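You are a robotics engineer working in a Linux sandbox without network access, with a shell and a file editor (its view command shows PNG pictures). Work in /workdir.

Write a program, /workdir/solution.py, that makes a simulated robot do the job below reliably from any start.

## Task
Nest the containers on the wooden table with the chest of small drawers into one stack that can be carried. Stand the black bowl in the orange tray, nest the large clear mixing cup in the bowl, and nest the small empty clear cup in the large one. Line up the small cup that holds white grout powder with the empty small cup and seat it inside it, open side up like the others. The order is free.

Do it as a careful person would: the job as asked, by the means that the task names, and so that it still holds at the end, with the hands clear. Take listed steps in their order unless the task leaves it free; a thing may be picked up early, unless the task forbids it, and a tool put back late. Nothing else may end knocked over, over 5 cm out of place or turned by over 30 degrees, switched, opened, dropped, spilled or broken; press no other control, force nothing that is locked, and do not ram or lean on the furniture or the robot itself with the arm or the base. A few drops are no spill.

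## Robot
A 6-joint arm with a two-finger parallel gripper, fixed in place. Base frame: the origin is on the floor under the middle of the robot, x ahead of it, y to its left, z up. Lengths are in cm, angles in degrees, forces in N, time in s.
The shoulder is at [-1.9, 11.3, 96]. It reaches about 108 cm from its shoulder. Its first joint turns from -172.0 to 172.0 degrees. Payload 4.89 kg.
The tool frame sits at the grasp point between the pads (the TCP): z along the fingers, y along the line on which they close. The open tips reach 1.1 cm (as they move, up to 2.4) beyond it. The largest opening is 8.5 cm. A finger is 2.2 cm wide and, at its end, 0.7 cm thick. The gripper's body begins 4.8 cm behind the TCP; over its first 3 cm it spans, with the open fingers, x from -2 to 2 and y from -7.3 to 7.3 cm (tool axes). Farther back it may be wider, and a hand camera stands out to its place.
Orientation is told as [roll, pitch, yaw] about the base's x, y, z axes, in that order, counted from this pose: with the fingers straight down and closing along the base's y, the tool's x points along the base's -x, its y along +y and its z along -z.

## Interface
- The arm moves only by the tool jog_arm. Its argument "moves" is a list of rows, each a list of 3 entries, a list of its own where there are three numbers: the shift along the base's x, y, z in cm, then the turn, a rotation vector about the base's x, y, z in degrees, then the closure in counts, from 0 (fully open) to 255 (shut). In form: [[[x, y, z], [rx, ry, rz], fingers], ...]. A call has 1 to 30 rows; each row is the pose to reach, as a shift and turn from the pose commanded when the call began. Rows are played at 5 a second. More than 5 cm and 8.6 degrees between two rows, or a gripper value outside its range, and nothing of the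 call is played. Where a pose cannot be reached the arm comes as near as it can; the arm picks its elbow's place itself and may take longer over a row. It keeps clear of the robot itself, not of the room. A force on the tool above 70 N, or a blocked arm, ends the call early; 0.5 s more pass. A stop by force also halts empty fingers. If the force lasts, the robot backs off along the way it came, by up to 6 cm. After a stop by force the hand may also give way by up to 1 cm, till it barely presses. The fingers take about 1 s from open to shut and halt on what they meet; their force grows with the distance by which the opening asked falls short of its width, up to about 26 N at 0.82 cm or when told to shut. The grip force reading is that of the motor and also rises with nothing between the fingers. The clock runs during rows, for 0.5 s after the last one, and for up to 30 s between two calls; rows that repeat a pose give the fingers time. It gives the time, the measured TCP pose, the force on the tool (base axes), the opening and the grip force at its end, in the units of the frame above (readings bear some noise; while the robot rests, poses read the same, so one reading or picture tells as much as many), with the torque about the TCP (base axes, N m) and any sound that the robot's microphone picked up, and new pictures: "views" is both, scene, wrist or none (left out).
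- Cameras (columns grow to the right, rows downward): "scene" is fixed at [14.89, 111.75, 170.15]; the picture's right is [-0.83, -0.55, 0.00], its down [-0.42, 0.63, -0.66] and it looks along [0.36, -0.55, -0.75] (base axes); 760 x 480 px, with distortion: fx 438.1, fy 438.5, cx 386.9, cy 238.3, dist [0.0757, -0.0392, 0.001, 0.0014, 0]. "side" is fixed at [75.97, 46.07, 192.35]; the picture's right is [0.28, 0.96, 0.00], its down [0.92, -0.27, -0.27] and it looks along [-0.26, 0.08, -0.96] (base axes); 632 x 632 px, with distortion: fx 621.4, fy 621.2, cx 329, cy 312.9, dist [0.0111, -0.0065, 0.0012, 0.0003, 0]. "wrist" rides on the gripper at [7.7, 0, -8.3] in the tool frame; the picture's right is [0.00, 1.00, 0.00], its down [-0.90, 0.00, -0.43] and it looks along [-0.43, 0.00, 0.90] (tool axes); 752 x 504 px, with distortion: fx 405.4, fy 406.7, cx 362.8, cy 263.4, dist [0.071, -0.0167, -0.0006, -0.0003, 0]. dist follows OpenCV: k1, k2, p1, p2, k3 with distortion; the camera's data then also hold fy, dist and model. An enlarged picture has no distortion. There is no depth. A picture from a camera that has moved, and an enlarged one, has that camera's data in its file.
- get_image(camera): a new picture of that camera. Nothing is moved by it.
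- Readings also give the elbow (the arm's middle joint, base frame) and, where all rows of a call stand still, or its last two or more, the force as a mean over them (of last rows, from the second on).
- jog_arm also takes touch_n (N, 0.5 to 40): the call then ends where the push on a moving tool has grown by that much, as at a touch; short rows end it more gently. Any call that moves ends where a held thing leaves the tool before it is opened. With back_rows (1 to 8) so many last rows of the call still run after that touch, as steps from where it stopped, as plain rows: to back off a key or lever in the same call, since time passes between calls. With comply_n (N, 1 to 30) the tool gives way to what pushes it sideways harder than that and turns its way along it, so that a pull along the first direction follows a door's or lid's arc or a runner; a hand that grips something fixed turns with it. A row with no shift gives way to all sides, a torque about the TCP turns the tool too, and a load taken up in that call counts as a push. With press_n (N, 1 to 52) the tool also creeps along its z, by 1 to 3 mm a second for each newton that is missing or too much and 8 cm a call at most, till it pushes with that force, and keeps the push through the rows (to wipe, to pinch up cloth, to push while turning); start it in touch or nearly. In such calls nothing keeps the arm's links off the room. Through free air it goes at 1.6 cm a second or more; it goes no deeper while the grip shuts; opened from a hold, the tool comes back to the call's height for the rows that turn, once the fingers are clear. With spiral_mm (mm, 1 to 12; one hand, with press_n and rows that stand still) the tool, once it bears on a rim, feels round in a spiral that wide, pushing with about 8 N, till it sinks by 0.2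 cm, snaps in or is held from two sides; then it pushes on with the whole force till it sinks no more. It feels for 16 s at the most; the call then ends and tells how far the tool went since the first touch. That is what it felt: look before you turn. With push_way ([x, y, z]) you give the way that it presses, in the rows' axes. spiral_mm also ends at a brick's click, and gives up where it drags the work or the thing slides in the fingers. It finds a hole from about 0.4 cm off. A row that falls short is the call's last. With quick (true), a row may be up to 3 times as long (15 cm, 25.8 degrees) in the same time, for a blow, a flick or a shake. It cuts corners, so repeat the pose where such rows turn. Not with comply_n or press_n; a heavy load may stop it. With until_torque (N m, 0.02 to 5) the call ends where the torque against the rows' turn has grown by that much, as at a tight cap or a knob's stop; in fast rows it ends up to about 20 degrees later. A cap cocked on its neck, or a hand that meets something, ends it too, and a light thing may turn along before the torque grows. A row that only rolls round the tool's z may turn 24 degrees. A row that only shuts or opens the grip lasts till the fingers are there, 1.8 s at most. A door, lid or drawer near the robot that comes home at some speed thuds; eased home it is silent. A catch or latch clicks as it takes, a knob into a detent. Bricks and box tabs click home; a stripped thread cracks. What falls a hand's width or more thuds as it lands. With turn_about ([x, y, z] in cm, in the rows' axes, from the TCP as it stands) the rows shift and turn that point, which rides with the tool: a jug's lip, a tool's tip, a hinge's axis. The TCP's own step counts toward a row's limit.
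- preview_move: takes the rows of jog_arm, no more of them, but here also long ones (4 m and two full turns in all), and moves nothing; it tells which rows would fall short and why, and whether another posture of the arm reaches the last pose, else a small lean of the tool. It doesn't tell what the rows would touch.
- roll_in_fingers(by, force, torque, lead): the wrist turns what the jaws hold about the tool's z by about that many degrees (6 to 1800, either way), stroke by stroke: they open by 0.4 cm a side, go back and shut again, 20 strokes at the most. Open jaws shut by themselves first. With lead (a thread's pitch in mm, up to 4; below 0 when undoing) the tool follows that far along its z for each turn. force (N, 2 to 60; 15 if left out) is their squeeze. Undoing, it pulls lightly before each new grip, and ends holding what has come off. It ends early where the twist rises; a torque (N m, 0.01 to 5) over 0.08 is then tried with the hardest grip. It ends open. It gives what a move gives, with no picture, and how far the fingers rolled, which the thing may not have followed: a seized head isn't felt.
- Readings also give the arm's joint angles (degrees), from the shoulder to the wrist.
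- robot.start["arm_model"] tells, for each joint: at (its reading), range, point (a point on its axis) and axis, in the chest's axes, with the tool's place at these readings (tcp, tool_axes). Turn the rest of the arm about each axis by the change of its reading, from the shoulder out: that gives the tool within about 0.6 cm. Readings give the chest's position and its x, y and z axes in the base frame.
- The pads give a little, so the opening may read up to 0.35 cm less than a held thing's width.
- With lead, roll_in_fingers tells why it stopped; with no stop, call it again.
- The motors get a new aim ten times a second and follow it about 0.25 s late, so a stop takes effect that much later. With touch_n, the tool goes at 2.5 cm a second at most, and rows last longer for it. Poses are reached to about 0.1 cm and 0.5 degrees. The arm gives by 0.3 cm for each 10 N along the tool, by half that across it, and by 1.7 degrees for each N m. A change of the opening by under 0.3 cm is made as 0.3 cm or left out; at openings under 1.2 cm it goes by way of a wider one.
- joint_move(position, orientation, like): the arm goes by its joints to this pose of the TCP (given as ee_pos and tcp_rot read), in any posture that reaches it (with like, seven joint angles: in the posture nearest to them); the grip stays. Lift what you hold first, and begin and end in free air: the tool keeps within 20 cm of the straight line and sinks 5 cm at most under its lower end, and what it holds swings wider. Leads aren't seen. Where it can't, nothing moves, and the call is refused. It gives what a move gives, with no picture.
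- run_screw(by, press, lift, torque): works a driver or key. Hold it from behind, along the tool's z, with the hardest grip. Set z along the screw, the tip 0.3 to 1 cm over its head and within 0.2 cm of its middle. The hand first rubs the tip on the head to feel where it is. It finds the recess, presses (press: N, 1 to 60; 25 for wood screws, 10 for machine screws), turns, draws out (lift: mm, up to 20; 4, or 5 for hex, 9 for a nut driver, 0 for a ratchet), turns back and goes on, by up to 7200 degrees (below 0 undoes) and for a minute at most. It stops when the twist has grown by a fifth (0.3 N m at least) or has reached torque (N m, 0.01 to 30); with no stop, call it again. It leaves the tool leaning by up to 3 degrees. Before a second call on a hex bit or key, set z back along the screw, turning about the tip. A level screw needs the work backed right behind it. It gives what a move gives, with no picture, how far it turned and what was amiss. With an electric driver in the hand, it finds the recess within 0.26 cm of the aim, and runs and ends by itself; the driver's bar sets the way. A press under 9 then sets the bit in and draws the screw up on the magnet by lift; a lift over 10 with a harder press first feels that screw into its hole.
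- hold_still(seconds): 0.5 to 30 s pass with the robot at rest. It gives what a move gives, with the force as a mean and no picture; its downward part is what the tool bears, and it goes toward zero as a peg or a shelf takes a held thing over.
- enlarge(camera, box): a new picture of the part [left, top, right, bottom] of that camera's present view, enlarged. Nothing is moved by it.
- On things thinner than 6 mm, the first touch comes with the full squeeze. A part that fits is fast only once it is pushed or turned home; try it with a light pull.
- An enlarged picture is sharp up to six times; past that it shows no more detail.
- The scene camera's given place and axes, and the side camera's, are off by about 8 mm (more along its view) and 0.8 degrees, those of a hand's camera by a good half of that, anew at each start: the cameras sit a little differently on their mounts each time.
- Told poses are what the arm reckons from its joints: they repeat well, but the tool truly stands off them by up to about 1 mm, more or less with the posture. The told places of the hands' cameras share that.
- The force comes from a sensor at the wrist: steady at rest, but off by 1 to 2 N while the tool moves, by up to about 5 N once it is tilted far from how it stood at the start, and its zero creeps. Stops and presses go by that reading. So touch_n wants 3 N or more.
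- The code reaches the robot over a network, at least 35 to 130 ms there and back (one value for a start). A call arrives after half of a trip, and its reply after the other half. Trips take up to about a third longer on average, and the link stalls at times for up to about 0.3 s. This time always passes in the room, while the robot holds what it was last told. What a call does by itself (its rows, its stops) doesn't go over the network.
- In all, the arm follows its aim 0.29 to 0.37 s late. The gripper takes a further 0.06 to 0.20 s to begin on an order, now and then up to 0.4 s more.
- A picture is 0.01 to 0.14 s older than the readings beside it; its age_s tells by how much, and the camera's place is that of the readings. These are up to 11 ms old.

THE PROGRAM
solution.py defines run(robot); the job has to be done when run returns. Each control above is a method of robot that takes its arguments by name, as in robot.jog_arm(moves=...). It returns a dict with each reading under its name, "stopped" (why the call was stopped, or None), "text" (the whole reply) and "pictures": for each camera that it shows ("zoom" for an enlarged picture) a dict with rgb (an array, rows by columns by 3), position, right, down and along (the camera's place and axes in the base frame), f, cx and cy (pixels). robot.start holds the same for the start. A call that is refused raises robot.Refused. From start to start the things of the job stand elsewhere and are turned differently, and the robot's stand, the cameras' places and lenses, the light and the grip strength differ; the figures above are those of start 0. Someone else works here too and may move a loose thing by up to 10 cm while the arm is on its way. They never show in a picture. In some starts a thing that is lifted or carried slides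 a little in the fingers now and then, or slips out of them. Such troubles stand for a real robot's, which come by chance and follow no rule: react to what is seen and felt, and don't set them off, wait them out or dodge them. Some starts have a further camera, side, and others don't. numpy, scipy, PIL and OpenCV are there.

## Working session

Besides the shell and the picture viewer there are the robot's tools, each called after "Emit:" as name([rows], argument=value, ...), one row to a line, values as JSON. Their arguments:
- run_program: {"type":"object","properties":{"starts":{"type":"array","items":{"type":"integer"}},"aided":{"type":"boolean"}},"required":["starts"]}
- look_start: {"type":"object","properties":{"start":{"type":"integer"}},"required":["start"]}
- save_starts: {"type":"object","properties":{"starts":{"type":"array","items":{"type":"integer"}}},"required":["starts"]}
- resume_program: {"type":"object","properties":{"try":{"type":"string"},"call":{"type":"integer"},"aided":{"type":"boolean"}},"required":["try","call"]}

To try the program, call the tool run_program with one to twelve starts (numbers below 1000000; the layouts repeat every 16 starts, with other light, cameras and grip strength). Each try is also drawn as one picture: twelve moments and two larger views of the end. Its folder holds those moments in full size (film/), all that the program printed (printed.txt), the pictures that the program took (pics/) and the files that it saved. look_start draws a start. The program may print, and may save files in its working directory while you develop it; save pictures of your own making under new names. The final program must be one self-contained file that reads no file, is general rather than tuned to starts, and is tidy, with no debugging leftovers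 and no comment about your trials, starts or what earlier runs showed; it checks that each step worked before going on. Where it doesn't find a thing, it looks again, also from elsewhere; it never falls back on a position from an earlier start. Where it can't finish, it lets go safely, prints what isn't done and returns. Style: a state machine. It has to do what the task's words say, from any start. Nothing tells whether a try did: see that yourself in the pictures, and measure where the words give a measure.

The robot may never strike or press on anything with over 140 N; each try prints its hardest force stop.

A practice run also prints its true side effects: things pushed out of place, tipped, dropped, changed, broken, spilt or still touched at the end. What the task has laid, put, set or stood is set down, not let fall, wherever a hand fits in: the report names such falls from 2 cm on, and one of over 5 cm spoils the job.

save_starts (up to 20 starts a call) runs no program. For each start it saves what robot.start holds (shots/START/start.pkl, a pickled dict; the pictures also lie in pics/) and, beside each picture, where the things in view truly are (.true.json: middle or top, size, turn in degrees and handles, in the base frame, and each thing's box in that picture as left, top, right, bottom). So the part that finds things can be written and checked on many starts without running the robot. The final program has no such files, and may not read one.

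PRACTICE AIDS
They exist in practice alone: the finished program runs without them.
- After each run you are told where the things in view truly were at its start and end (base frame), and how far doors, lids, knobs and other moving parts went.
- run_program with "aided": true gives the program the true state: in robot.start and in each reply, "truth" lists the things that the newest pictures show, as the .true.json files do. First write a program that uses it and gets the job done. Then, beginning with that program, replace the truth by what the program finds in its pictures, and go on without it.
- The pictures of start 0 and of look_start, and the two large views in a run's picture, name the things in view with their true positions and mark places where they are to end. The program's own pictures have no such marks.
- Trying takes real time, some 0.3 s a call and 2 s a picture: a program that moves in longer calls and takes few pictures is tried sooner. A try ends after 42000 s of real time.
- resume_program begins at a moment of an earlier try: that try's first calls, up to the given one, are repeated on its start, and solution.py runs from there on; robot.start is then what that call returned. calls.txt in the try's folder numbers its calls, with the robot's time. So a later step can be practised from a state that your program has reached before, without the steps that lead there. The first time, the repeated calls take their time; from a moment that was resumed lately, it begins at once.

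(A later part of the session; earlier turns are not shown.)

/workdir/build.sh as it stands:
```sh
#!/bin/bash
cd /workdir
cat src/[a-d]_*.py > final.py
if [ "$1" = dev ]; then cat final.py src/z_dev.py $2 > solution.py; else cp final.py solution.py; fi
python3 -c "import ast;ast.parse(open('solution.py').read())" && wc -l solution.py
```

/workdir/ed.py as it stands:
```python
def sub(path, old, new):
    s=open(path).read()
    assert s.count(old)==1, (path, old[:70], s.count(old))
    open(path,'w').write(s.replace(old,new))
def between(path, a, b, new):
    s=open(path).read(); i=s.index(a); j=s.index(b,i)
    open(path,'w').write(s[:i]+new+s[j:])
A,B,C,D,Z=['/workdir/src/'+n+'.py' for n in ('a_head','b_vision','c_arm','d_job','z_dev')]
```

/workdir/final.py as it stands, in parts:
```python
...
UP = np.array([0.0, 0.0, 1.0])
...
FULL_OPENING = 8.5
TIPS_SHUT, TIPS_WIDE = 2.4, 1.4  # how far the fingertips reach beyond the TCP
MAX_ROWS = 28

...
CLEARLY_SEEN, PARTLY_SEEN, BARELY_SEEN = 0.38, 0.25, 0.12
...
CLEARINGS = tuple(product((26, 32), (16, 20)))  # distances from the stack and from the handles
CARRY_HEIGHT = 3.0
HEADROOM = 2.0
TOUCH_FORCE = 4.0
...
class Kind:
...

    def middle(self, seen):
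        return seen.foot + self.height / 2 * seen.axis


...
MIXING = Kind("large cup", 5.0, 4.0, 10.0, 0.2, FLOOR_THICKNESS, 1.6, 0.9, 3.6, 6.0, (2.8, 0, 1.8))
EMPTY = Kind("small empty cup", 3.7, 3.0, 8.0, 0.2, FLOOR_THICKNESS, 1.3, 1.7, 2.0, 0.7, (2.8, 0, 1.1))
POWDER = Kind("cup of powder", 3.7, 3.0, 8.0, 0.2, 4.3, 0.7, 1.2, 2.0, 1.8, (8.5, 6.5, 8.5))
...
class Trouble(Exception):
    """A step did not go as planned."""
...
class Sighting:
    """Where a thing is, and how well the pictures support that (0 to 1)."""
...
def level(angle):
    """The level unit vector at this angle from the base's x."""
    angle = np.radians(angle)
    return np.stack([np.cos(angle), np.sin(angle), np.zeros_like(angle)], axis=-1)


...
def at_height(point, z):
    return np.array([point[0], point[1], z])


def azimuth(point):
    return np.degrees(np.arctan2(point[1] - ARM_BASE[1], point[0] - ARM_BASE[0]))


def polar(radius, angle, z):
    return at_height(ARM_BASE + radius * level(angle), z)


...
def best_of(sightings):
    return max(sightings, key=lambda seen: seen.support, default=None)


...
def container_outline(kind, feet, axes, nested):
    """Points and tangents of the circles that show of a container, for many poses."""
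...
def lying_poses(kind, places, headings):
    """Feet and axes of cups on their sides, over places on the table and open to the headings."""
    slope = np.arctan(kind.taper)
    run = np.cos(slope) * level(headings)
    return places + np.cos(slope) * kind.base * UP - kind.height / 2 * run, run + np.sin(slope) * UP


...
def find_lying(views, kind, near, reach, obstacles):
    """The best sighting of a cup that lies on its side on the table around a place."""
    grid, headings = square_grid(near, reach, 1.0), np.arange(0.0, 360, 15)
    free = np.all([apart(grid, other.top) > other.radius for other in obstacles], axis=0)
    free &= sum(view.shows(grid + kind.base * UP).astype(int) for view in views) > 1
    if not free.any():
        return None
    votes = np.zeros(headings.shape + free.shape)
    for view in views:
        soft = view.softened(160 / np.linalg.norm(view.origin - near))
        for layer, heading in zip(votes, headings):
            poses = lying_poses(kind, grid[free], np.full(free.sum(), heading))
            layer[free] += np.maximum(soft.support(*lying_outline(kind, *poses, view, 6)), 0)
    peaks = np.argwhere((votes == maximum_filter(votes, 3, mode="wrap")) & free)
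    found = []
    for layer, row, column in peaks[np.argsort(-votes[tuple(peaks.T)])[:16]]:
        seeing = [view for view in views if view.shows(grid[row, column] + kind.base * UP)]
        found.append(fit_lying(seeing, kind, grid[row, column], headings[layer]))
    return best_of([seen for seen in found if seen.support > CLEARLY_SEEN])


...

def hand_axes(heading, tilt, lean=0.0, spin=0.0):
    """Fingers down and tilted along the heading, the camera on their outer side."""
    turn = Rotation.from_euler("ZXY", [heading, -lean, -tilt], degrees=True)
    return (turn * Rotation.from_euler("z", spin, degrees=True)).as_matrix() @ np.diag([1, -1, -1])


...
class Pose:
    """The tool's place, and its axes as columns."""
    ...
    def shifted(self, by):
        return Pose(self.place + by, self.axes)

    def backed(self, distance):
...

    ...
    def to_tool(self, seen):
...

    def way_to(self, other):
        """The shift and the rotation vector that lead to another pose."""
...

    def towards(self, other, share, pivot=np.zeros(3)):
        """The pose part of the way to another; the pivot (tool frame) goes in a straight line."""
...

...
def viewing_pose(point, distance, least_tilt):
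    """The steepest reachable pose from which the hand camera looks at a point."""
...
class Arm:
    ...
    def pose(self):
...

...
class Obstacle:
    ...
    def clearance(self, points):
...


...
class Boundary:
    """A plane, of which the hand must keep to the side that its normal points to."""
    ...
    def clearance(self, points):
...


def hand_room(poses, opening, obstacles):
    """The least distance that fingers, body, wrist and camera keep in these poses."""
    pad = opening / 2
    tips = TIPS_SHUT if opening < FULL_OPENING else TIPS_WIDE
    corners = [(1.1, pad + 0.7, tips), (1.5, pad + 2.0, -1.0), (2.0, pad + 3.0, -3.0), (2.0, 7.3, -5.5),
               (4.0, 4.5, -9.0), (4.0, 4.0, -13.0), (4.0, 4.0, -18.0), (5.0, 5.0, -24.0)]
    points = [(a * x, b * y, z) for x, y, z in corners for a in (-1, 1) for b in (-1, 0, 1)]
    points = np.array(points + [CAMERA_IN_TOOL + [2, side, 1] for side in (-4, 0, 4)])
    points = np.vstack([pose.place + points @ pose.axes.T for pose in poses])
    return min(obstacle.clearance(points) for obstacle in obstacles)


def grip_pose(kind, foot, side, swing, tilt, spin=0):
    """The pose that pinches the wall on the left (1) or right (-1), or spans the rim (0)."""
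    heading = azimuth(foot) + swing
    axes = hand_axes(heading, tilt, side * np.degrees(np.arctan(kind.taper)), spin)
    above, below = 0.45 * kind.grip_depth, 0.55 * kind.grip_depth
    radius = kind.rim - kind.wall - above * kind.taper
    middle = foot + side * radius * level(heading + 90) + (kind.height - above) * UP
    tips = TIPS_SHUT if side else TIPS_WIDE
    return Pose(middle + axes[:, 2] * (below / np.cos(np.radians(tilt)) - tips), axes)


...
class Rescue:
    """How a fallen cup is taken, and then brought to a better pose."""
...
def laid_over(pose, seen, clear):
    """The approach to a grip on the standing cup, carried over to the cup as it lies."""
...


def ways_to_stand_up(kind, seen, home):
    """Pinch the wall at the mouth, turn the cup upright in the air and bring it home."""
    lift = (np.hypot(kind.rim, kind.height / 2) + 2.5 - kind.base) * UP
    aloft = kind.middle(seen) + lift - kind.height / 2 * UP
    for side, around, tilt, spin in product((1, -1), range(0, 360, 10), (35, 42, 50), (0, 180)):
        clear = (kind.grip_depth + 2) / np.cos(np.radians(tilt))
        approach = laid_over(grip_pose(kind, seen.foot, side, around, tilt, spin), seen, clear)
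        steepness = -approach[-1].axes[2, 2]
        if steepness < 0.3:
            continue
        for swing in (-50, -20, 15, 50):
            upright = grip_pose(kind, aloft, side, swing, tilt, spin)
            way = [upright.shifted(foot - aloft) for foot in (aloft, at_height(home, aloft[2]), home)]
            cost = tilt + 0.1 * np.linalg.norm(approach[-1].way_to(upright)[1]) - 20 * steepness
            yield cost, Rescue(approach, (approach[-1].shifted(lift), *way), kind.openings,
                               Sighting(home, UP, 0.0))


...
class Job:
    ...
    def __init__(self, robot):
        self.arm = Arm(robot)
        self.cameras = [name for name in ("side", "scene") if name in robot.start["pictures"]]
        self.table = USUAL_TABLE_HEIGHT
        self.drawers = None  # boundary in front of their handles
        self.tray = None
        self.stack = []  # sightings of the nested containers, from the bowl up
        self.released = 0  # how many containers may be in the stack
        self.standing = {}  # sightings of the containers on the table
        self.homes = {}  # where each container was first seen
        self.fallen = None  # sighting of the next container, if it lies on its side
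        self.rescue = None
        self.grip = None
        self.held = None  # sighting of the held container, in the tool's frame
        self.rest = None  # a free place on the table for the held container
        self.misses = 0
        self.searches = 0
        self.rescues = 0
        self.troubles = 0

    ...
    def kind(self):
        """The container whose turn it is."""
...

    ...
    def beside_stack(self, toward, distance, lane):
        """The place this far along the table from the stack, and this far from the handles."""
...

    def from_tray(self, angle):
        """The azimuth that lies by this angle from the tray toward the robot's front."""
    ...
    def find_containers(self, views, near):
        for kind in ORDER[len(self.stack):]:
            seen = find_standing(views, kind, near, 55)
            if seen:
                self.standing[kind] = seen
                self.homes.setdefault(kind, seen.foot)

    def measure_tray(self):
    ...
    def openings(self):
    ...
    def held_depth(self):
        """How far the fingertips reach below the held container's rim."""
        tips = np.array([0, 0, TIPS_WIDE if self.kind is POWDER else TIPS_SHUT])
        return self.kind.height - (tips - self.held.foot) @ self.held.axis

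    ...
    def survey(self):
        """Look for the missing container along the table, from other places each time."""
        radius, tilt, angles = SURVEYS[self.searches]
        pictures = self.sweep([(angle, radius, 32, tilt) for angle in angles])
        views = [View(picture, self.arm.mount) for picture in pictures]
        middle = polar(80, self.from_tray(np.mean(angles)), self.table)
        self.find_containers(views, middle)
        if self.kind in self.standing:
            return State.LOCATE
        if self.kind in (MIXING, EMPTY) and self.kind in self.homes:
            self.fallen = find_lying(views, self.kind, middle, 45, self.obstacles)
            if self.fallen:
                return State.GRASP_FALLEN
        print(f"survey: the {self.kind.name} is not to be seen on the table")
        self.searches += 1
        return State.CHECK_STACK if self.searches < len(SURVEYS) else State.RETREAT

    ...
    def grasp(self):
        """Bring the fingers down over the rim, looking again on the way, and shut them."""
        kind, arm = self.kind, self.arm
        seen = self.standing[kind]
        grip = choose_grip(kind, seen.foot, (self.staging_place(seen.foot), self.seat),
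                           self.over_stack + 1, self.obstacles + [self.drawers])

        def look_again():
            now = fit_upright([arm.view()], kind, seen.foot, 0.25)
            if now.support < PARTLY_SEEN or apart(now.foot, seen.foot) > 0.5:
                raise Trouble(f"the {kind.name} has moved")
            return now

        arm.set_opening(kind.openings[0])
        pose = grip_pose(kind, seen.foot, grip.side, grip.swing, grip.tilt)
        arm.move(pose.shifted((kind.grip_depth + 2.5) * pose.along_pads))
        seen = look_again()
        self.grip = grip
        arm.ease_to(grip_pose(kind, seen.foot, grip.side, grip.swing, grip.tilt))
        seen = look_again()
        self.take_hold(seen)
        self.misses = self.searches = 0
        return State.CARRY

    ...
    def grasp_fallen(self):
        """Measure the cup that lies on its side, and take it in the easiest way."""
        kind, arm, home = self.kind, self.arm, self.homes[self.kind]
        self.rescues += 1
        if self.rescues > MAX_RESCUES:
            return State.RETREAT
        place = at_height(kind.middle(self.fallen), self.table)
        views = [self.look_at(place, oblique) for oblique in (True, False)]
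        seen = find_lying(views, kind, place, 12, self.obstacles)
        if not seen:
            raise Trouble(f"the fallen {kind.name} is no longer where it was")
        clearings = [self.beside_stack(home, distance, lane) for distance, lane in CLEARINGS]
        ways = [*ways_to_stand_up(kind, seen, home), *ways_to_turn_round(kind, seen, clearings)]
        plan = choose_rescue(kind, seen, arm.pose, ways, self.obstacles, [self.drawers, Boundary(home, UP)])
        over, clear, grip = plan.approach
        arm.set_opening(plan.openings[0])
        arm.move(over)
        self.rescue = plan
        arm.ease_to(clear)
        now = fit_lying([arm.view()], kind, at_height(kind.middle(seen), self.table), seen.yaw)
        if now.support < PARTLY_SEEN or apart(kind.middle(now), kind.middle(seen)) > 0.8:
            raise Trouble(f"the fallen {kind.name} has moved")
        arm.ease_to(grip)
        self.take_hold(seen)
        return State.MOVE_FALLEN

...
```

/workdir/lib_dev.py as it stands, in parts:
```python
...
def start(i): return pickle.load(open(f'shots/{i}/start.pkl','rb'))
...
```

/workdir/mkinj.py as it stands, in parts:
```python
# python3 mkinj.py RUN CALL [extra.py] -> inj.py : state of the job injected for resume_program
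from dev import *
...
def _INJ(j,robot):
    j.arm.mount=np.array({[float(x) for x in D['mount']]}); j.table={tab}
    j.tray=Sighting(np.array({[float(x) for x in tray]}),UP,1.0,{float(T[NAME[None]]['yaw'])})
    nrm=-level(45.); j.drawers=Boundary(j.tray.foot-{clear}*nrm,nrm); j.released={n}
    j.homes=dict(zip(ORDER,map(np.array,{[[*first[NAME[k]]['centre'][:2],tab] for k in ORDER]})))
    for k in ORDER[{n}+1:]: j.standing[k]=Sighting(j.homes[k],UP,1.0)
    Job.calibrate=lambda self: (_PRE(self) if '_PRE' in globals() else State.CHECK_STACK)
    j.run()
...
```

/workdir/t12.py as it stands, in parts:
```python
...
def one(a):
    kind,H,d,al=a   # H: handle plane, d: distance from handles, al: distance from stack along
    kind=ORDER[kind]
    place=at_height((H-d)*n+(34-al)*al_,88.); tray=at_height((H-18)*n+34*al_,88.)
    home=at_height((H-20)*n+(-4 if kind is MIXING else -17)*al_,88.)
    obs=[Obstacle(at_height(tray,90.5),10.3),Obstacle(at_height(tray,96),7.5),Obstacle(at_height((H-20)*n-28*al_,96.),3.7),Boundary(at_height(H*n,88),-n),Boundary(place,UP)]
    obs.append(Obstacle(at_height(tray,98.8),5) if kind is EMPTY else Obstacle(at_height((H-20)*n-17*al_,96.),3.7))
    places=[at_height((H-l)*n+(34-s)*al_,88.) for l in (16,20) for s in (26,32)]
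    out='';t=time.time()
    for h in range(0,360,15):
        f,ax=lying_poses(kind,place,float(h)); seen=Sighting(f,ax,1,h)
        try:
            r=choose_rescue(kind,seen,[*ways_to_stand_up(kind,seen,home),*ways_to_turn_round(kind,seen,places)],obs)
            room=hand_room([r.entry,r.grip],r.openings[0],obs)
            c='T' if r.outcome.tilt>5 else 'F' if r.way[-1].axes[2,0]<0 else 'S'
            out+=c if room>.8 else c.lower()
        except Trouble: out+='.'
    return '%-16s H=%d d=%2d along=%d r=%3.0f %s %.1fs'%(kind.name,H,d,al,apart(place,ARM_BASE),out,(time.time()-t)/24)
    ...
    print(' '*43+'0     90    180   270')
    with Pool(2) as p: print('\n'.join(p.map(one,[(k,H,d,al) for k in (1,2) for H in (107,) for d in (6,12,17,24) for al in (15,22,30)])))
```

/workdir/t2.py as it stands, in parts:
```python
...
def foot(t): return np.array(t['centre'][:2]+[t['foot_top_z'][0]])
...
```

View /tmp/m.png

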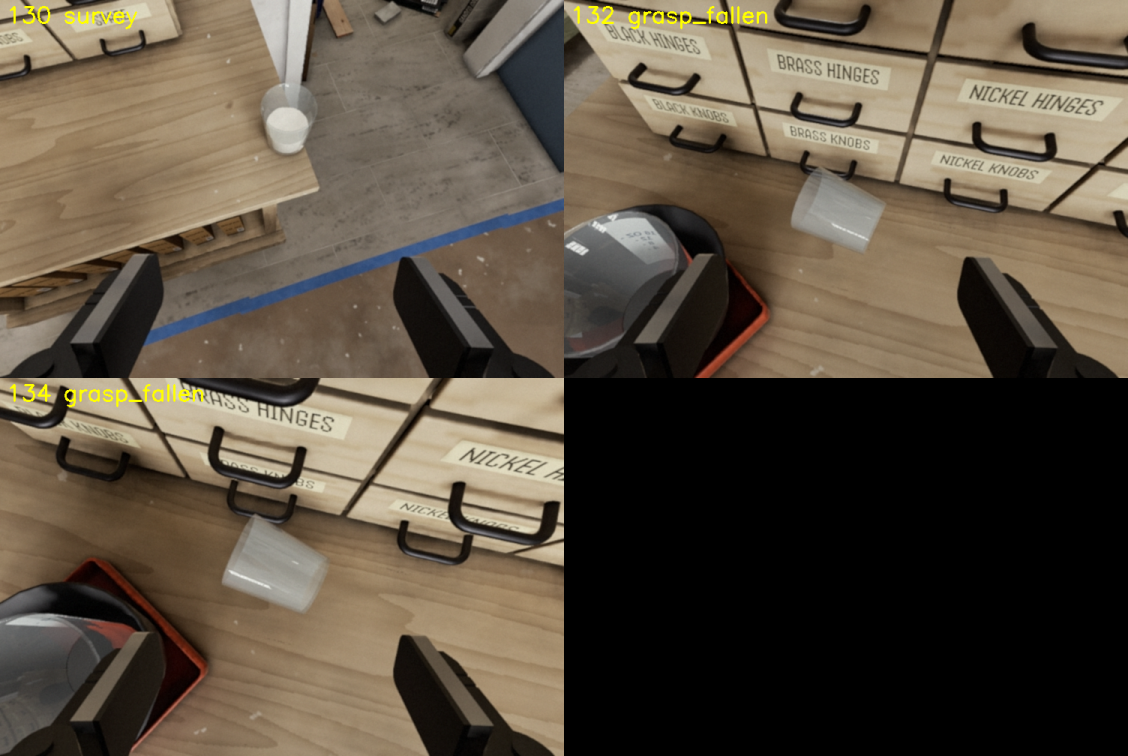

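```bash
cd /workdir && cat > e5.py <<'E'
from ed import *
s=open(C).read()
i=s.index('def ways_to_stand_up(')
s=s[:i]+'''def way_out(kind, seen, grip, place):
    """The poses that lift a lying cup a little and bring it over a place."""
    lifted = grip.shifted(FALLEN_LIFT * UP)
    return lifted, lifted.shifted(at_height(place - kind.middle(seen), 0))


def ways_to_stand_up(kind, seen, places):
    """Pinch the wall at the mouth, bring the cup into the open and turn it upright there."""
    for side, around, tilt, spin in product((1, -1), range(0, 360, 10), (35, 42, 50), (0, 180)):
        clear = (kind.grip_depth + 2) / np.cos(np.radians(tilt))
        approach = laid_over(grip_pose(kind, seen.foot, side, around, tilt, spin), seen, clear)
        grip = approach[-1]
        if grip.axes[2, 2] > -0.3 or not grip.reachable:
            continue
        for place, swing in product(places, (-50, -20, 15, 50)):
            upright = grip_pose(kind, place, side, swing, tilt, spin)
            way = *way_out(kind, seen, grip, place), upright.shifted(CARRY_HEIGHT * UP), upright
            cost = tilt + 0.1 * np.linalg.norm(grip.way_to(upright)[1]) + 20 * grip.axes[2, 2]
            yield cost, Rescue(approach, way, kind.openings, Sighting(place, UP, 0.0))


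def ways_to_turn_round(kind, seen, places):
    """Span the cup near its foot, and lay it in the open with its mouth toward the robot."""
    heights = [height for height in (1.3, kind.height / 2) if kind.width(height) < FULL_OPENING - 0.2]
    for height, roll, tilt, spin in product(heights, range(-36, 37, 9), (85, 100, 115, 130), (0, 180)):
        width = kind.width(height)
        wide = min(width + 1.0, FULL_OPENING)
        span = Pose(seen.foot + (height - 1.1) * UP, hand_axes(seen.yaw + roll, tilt, spin=spin))
        approach = laid_over(span.backed(tip_reach(width) - 0.6), seen, kind.base + 2.5)
        if not approach[-1].reachable:
            continue
        for place, aside in product(places, range(-60, 61, 15)):
            lifted, moved = way_out(kind, seen, approach[-1], place)
            heading = azimuth(place) + 180 + aside
            turn = Rotation.from_euler("z", heading - seen.yaw, degrees=True).as_matrix()
            turned = Pose(place + turn @ (moved.place - place), turn @ moved.axes)
            way = lifted, moved, turned, turned.shifted(-FALLEN_LIFT * UP)
            cost = 100 - 2 * height + 0.5 * (abs(roll) + abs(tilt - 100) + abs(aside))
            outcome = Sighting(*lying_poses(kind, place, heading), 0.0, heading)
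            yield cost, Rescue(approach, way, (wide, width - 0.8, wide), outcome)


def choose_rescue(kind, seen, hand, places, obstacles):
    """The easiest of the ways to take a fallen cup that is within reach and has room."""
    def passing(stops, pivot):
        return [start.towards(end, share, pivot) for start, end in zip(stops, stops[1:])
                for share in np.linspace(0, 1, 9)]

    body = container_outline(kind, seen.foot[None], seen.axis[None], nested=False)[0][0]
    candidates = [*ways_to_stand_up(kind, seen, places), *ways_to_turn_round(kind, seen, places)]
    best, least = None, np.inf
    for cost, plan in sorted(candidates, key=lambda candidate: candidate[0]):
        stops, opening = (*plan.approach, *plan.way, plan.way[-1].shifted(12 * UP)), plan.openings[0]
        if cost >= least or hand_room(stops, opening, obstacles) < 0 or not all(p.reachable for p in stops):
            continue
        grip = plan.approach[-1]
        empty = passing((hand, *plan.approach), np.zeros(3))
        laden = passing((grip, *plan.way), kind.middle(grip.to_tool(seen)))
        swept = np.vstack([pose.place + (body - grip.place) @ grip.axes @ pose.axes.T for pose in laden])
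        room = hand_room(empty + laden, opening, obstacles)
        cost += 20 * max(1.5 - room, 0)
        if (room > 0 and cost < least and all(pose.reachable for pose in empty + laden)
                and all(other.clearance(swept) > min(other.clearance(body) - 0.5, 0.5) for other in obstacles)):
            best, least = plan, cost
    if not best:
        raise Trouble(f"no grip on the fallen {kind.name} is within reach")
    return best
'''
open(C,'w').write(s)
sub(A,"TIPS_SHUT, TIPS_WIDE = 2.4, 1.4  # how far the fingertips reach beyond the TCP\n","")
sub(A,"CARRY_HEIGHT = 3.0\n","CARRY_HEIGHT, FALLEN_LIFT = 3.0, 2.0\n")
sub(A,"    def middle(self, seen):","    def width(self, height):\n        return 2 * (self.base + height * self.taper)\n\n    def middle(self, seen):")
sub(C,"def hand_axes(",'''def tip_reach(opening):
    """How far the fingertips reach beyond the TCP."""
    return 2.4 - 1.3 * (opening / FULL_OPENING) ** 2


def hand_axes(''')
sub(C,"    tips = TIPS_SHUT if opening < FULL_OPENING else TIPS_WIDE\n","    tips = tip_reach(opening)\n")
sub(C,"    tips = TIPS_SHUT if side else TIPS_WIDE\n","    tips = tip_reach(0 if side else 2 * kind.rim)\n")
sub(D,"tips = np.array([0, 0, TIPS_WIDE if self.kind is POWDER else TIPS_SHUT])","tips = np.array([0, 0, tip_reach(self.arm.opening)])")
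sub(D,"        self.homes = {}  # where each container was first seen\n","")
sub(D,"                self.homes.setdefault(kind, seen.foot)\n","")
sub(D,"if self.kind in (MIXING, EMPTY) and self.kind in self.homes:","if self.kind in (MIXING, EMPTY):")
sub(D,"kind, arm, home = self.kind, self.arm, self.homes[self.kind]","kind, arm = self.kind, self.arm")
between(D,"        clearings = [","        over, clear, grip",'''        front = polar(80, self.from_tray(30), self.table)
        clearings = [self.beside_stack(front, distance, lane) for distance, lane in CLEARINGS]
        # The handles are thin bars, and a fingertip may reach a little way in between them.
        drawers = replace(self.drawers, point=self.drawers.point - 0.7 * self.drawers.normal)
        plan = choose_rescue(kind, seen, arm.pose, clearings, self.obstacles + [drawers, Boundary(place, UP)])
''')
sub(B,"return best_of([seen for seen in found if seen.support > CLEARLY_SEEN])","return best_of([seen for seen in found if seen.support > CLEARLY_SEEN + 0.04])")
sub('mkinj.py',"    j.homes=dict(","    homes=dict(")
sub('mkinj.py',"Sighting(j.homes[k]","Sighting(homes[k]")
s=open('t12.py').read()
s=s.replace("r=choose_rescue(kind,seen,[*ways_to_stand_up(kind,seen,home),*ways_to_turn_round(kind,seen,places)],obs)","""body=container_outline(kind,f[None],ax[None],False)[0][0]
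            if obs[3].clearance(body)<-0.3 or obs[1].clearance(body)<-.5: out+=' '; continue
            hand=viewing_pose(at_height(place,97)-1.5*level(azimuth(place)),24,32)
            r=choose_rescue(kind,seen,hand,places,obs)""").replace("[r.entry,r.grip]","r.approach").replace("Boundary(at_height(H*n,88),-n)","Boundary(at_height((H+.7)*n,88),-n)")
s=s.replace("for d in (6,12,17,24) for al in (15,22,30)","for d in (3.5,5,8,13,23) for al in (14,22)").replace("d=%2d","d=%4.1f").replace("' '*43","' '*45").replace("(107,)","(106,)")
open('t12.py','w').write(s)
E
python3 e5.py && ./build.sh dev && time python3 t12.py 2>&1 | tail -24
```

```text
1356 solution.py
                                             0     90    180   270
large cup        H=106 d= 3.5 along=14 r=101                          0.0s
large cup        H=106 d= 3.5 along=22 r=100                          0.0s
large cup        H=106 d= 5.0 along=14 r=100    T     t..  SFF  FFF   0.1s
large cup        H=106 d= 5.0 along=22 r= 98    T     tSS  SSF  FFF   0.1s
large cup        H=106 d= 8.0 along=14 r= 97 TTTT.TTTTTTTtSSFFFFFFFFF 0.2s
large cup        H=106 d= 8.0 along=22 r= 95 TTTTTTTTTsSSSSSSFFFFFFFF 0.3s
large cup        H=106 d=13.0 along=14 r= 92 tttT.TTTTTTTssSFFFFFFFFF 0.3s
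large cup        H=106 d=13.0 along=22 r= 90 TTTTTTTTTSTSSSSSFFFFFFFF 0.3s
large cup        H=106 d=23.0 along=14 r= 82 STTTTTTTTTsSSSSSFFFFFFFF 0.3s
large cup        H=106 d=23.0 along=22 r= 80 STTTTTTTTSSSSSSSFFFFFFFS 0.3s
small empty cup  H=106 d= 3.5 along=14 r=101    T     t.    F    Ff   0.1s
small empty cup  H=106 d= 3.5 along=22 r=100    T     ts    S    FF   0.1s
small empty cup  H=106 d= 5.0 along=14 r=100 ttTTtTTTTTttt.SFFFFFFFFT 0.3s
small empty cup  H=106 d= 5.0 along=22 r= 98 TTTTTTTTTTstSSSSFFFFFFFT 0.3s
small empty cup  H=106 d= 8.0 along=14 r= 97 TTTT.TTTTTTTTsSFFFFFFFFF 0.3s
small empty cup  H=106 d= 8.0 along=22 r= 95 TTTTTTTTTsTsSSSSFFFFFFFF 0.3s
small empty cup  H=106 d=13.0 along=14 r= 92 TTTT.TTTTTTTTSSSFFFFFFFF 0.3s
small empty cup  H=106 d=13.0 along=22 r= 90 TTTTTTTTTTTsSSSSFFFFFFFF 0.3s
small empty cup  H=106 d=23.0 along=14 r= 82 STTtTTTTTTSSSSSSFFFFFFFS 0.3s
small empty cup  H=106 d=23.0 along=22 r= 80 STTTTTTTTsSSSSSSFFFFFFFS 0.3s
real	0m59.313s
user	1m46.516s
sys	0m0.116s
```

```bash
cd /workdir && ls && wc -l src/*.py && cat build.sh && cat mkinj.py
```

```text
build.sh
cal.py
dev.py
e1.py
e2.py
e3.py
e4.py
e5.py
ed.py
ev.sh
exp_base.py
exp_slip.py
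exp_slip2.py
exp_slip3.py
final.py
inj.py
lib_dev.py
meas.py
mkinj.py
pics
rs.sh
runs
shots
slides.py
slips.py
solution.py
src
src_old
src_v2
src_v3
start0
t1.py
t10.py
t11.py
t12.py
t13.py
t14.py
t15.py
t2.py
t3.py
t4.py
t5.py
t6.py
t7.py
t8.py
t9.py
  147 src/a_head.py
  348 src/b_vision.py
  303 src/c_arm.py
  464 src/d_job.py
   94 src/z_dev.py
 1356 total
#!/bin/bash
cd /workdir
cat src/[a-d]_*.py > final.py
if [ "$1" = dev ]; then cat final.py src/z_dev.py $2 > solution.py; else cp final.py solution.py; fi
python3 -c "import ast;ast.parse(open('solution.py').read())" && wc -l solution.py
# python3 mkinj.py RUN CALL [extra.py] -> inj.py : state of the job injected for resume_program
from dev import *
run,call=sys.argv[1],int(sys.argv[2]); D=load(run)
T={};first={}
for e in D['log'][:call]:
    for n,t in things(e[3]).items(): T[n]=t; first.setdefault(n,t)
n=D['log'][call-1][3]['_job']['n']; tab=D['table']
tray=np.array([*first[NAME[None]]['centre'][:2],tab]); nrm=-level(45.)
mid=np.mean([t['centre'] for k,t in first.items() if k.endswith('drawer')],axis=0); clear=float((tray-mid)@nrm-12.2); print('clear',clear,'n',n)
open('inj.py','w').write(f'''
def _INJ(j,robot):
    j.arm.mount=np.array({[float(x) for x in D['mount']]}); j.table={tab}
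    j.tray=Sighting(np.array({[float(x) for x in tray]}),UP,1.0,{float(T[NAME[None]]['yaw'])})
    nrm=-level(45.); j.drawers=Boundary(j.tray.foot-{clear}*nrm,nrm); j.released={n}
    homes=dict(zip(ORDER,map(np.array,{[[*first[NAME[k]]['centre'][:2],tab] for k in ORDER]})))
    for k in ORDER[{n}+1:]: j.standing[k]=Sighting(homes[k],UP,1.0)
    Job.calibrate=lambda self: (_PRE(self) if '_PRE' in globals() else State.CHECK_STACK)
    j.run()
'''+(open(sys.argv[3]).read() if len(sys.argv)>3 else ''))
```

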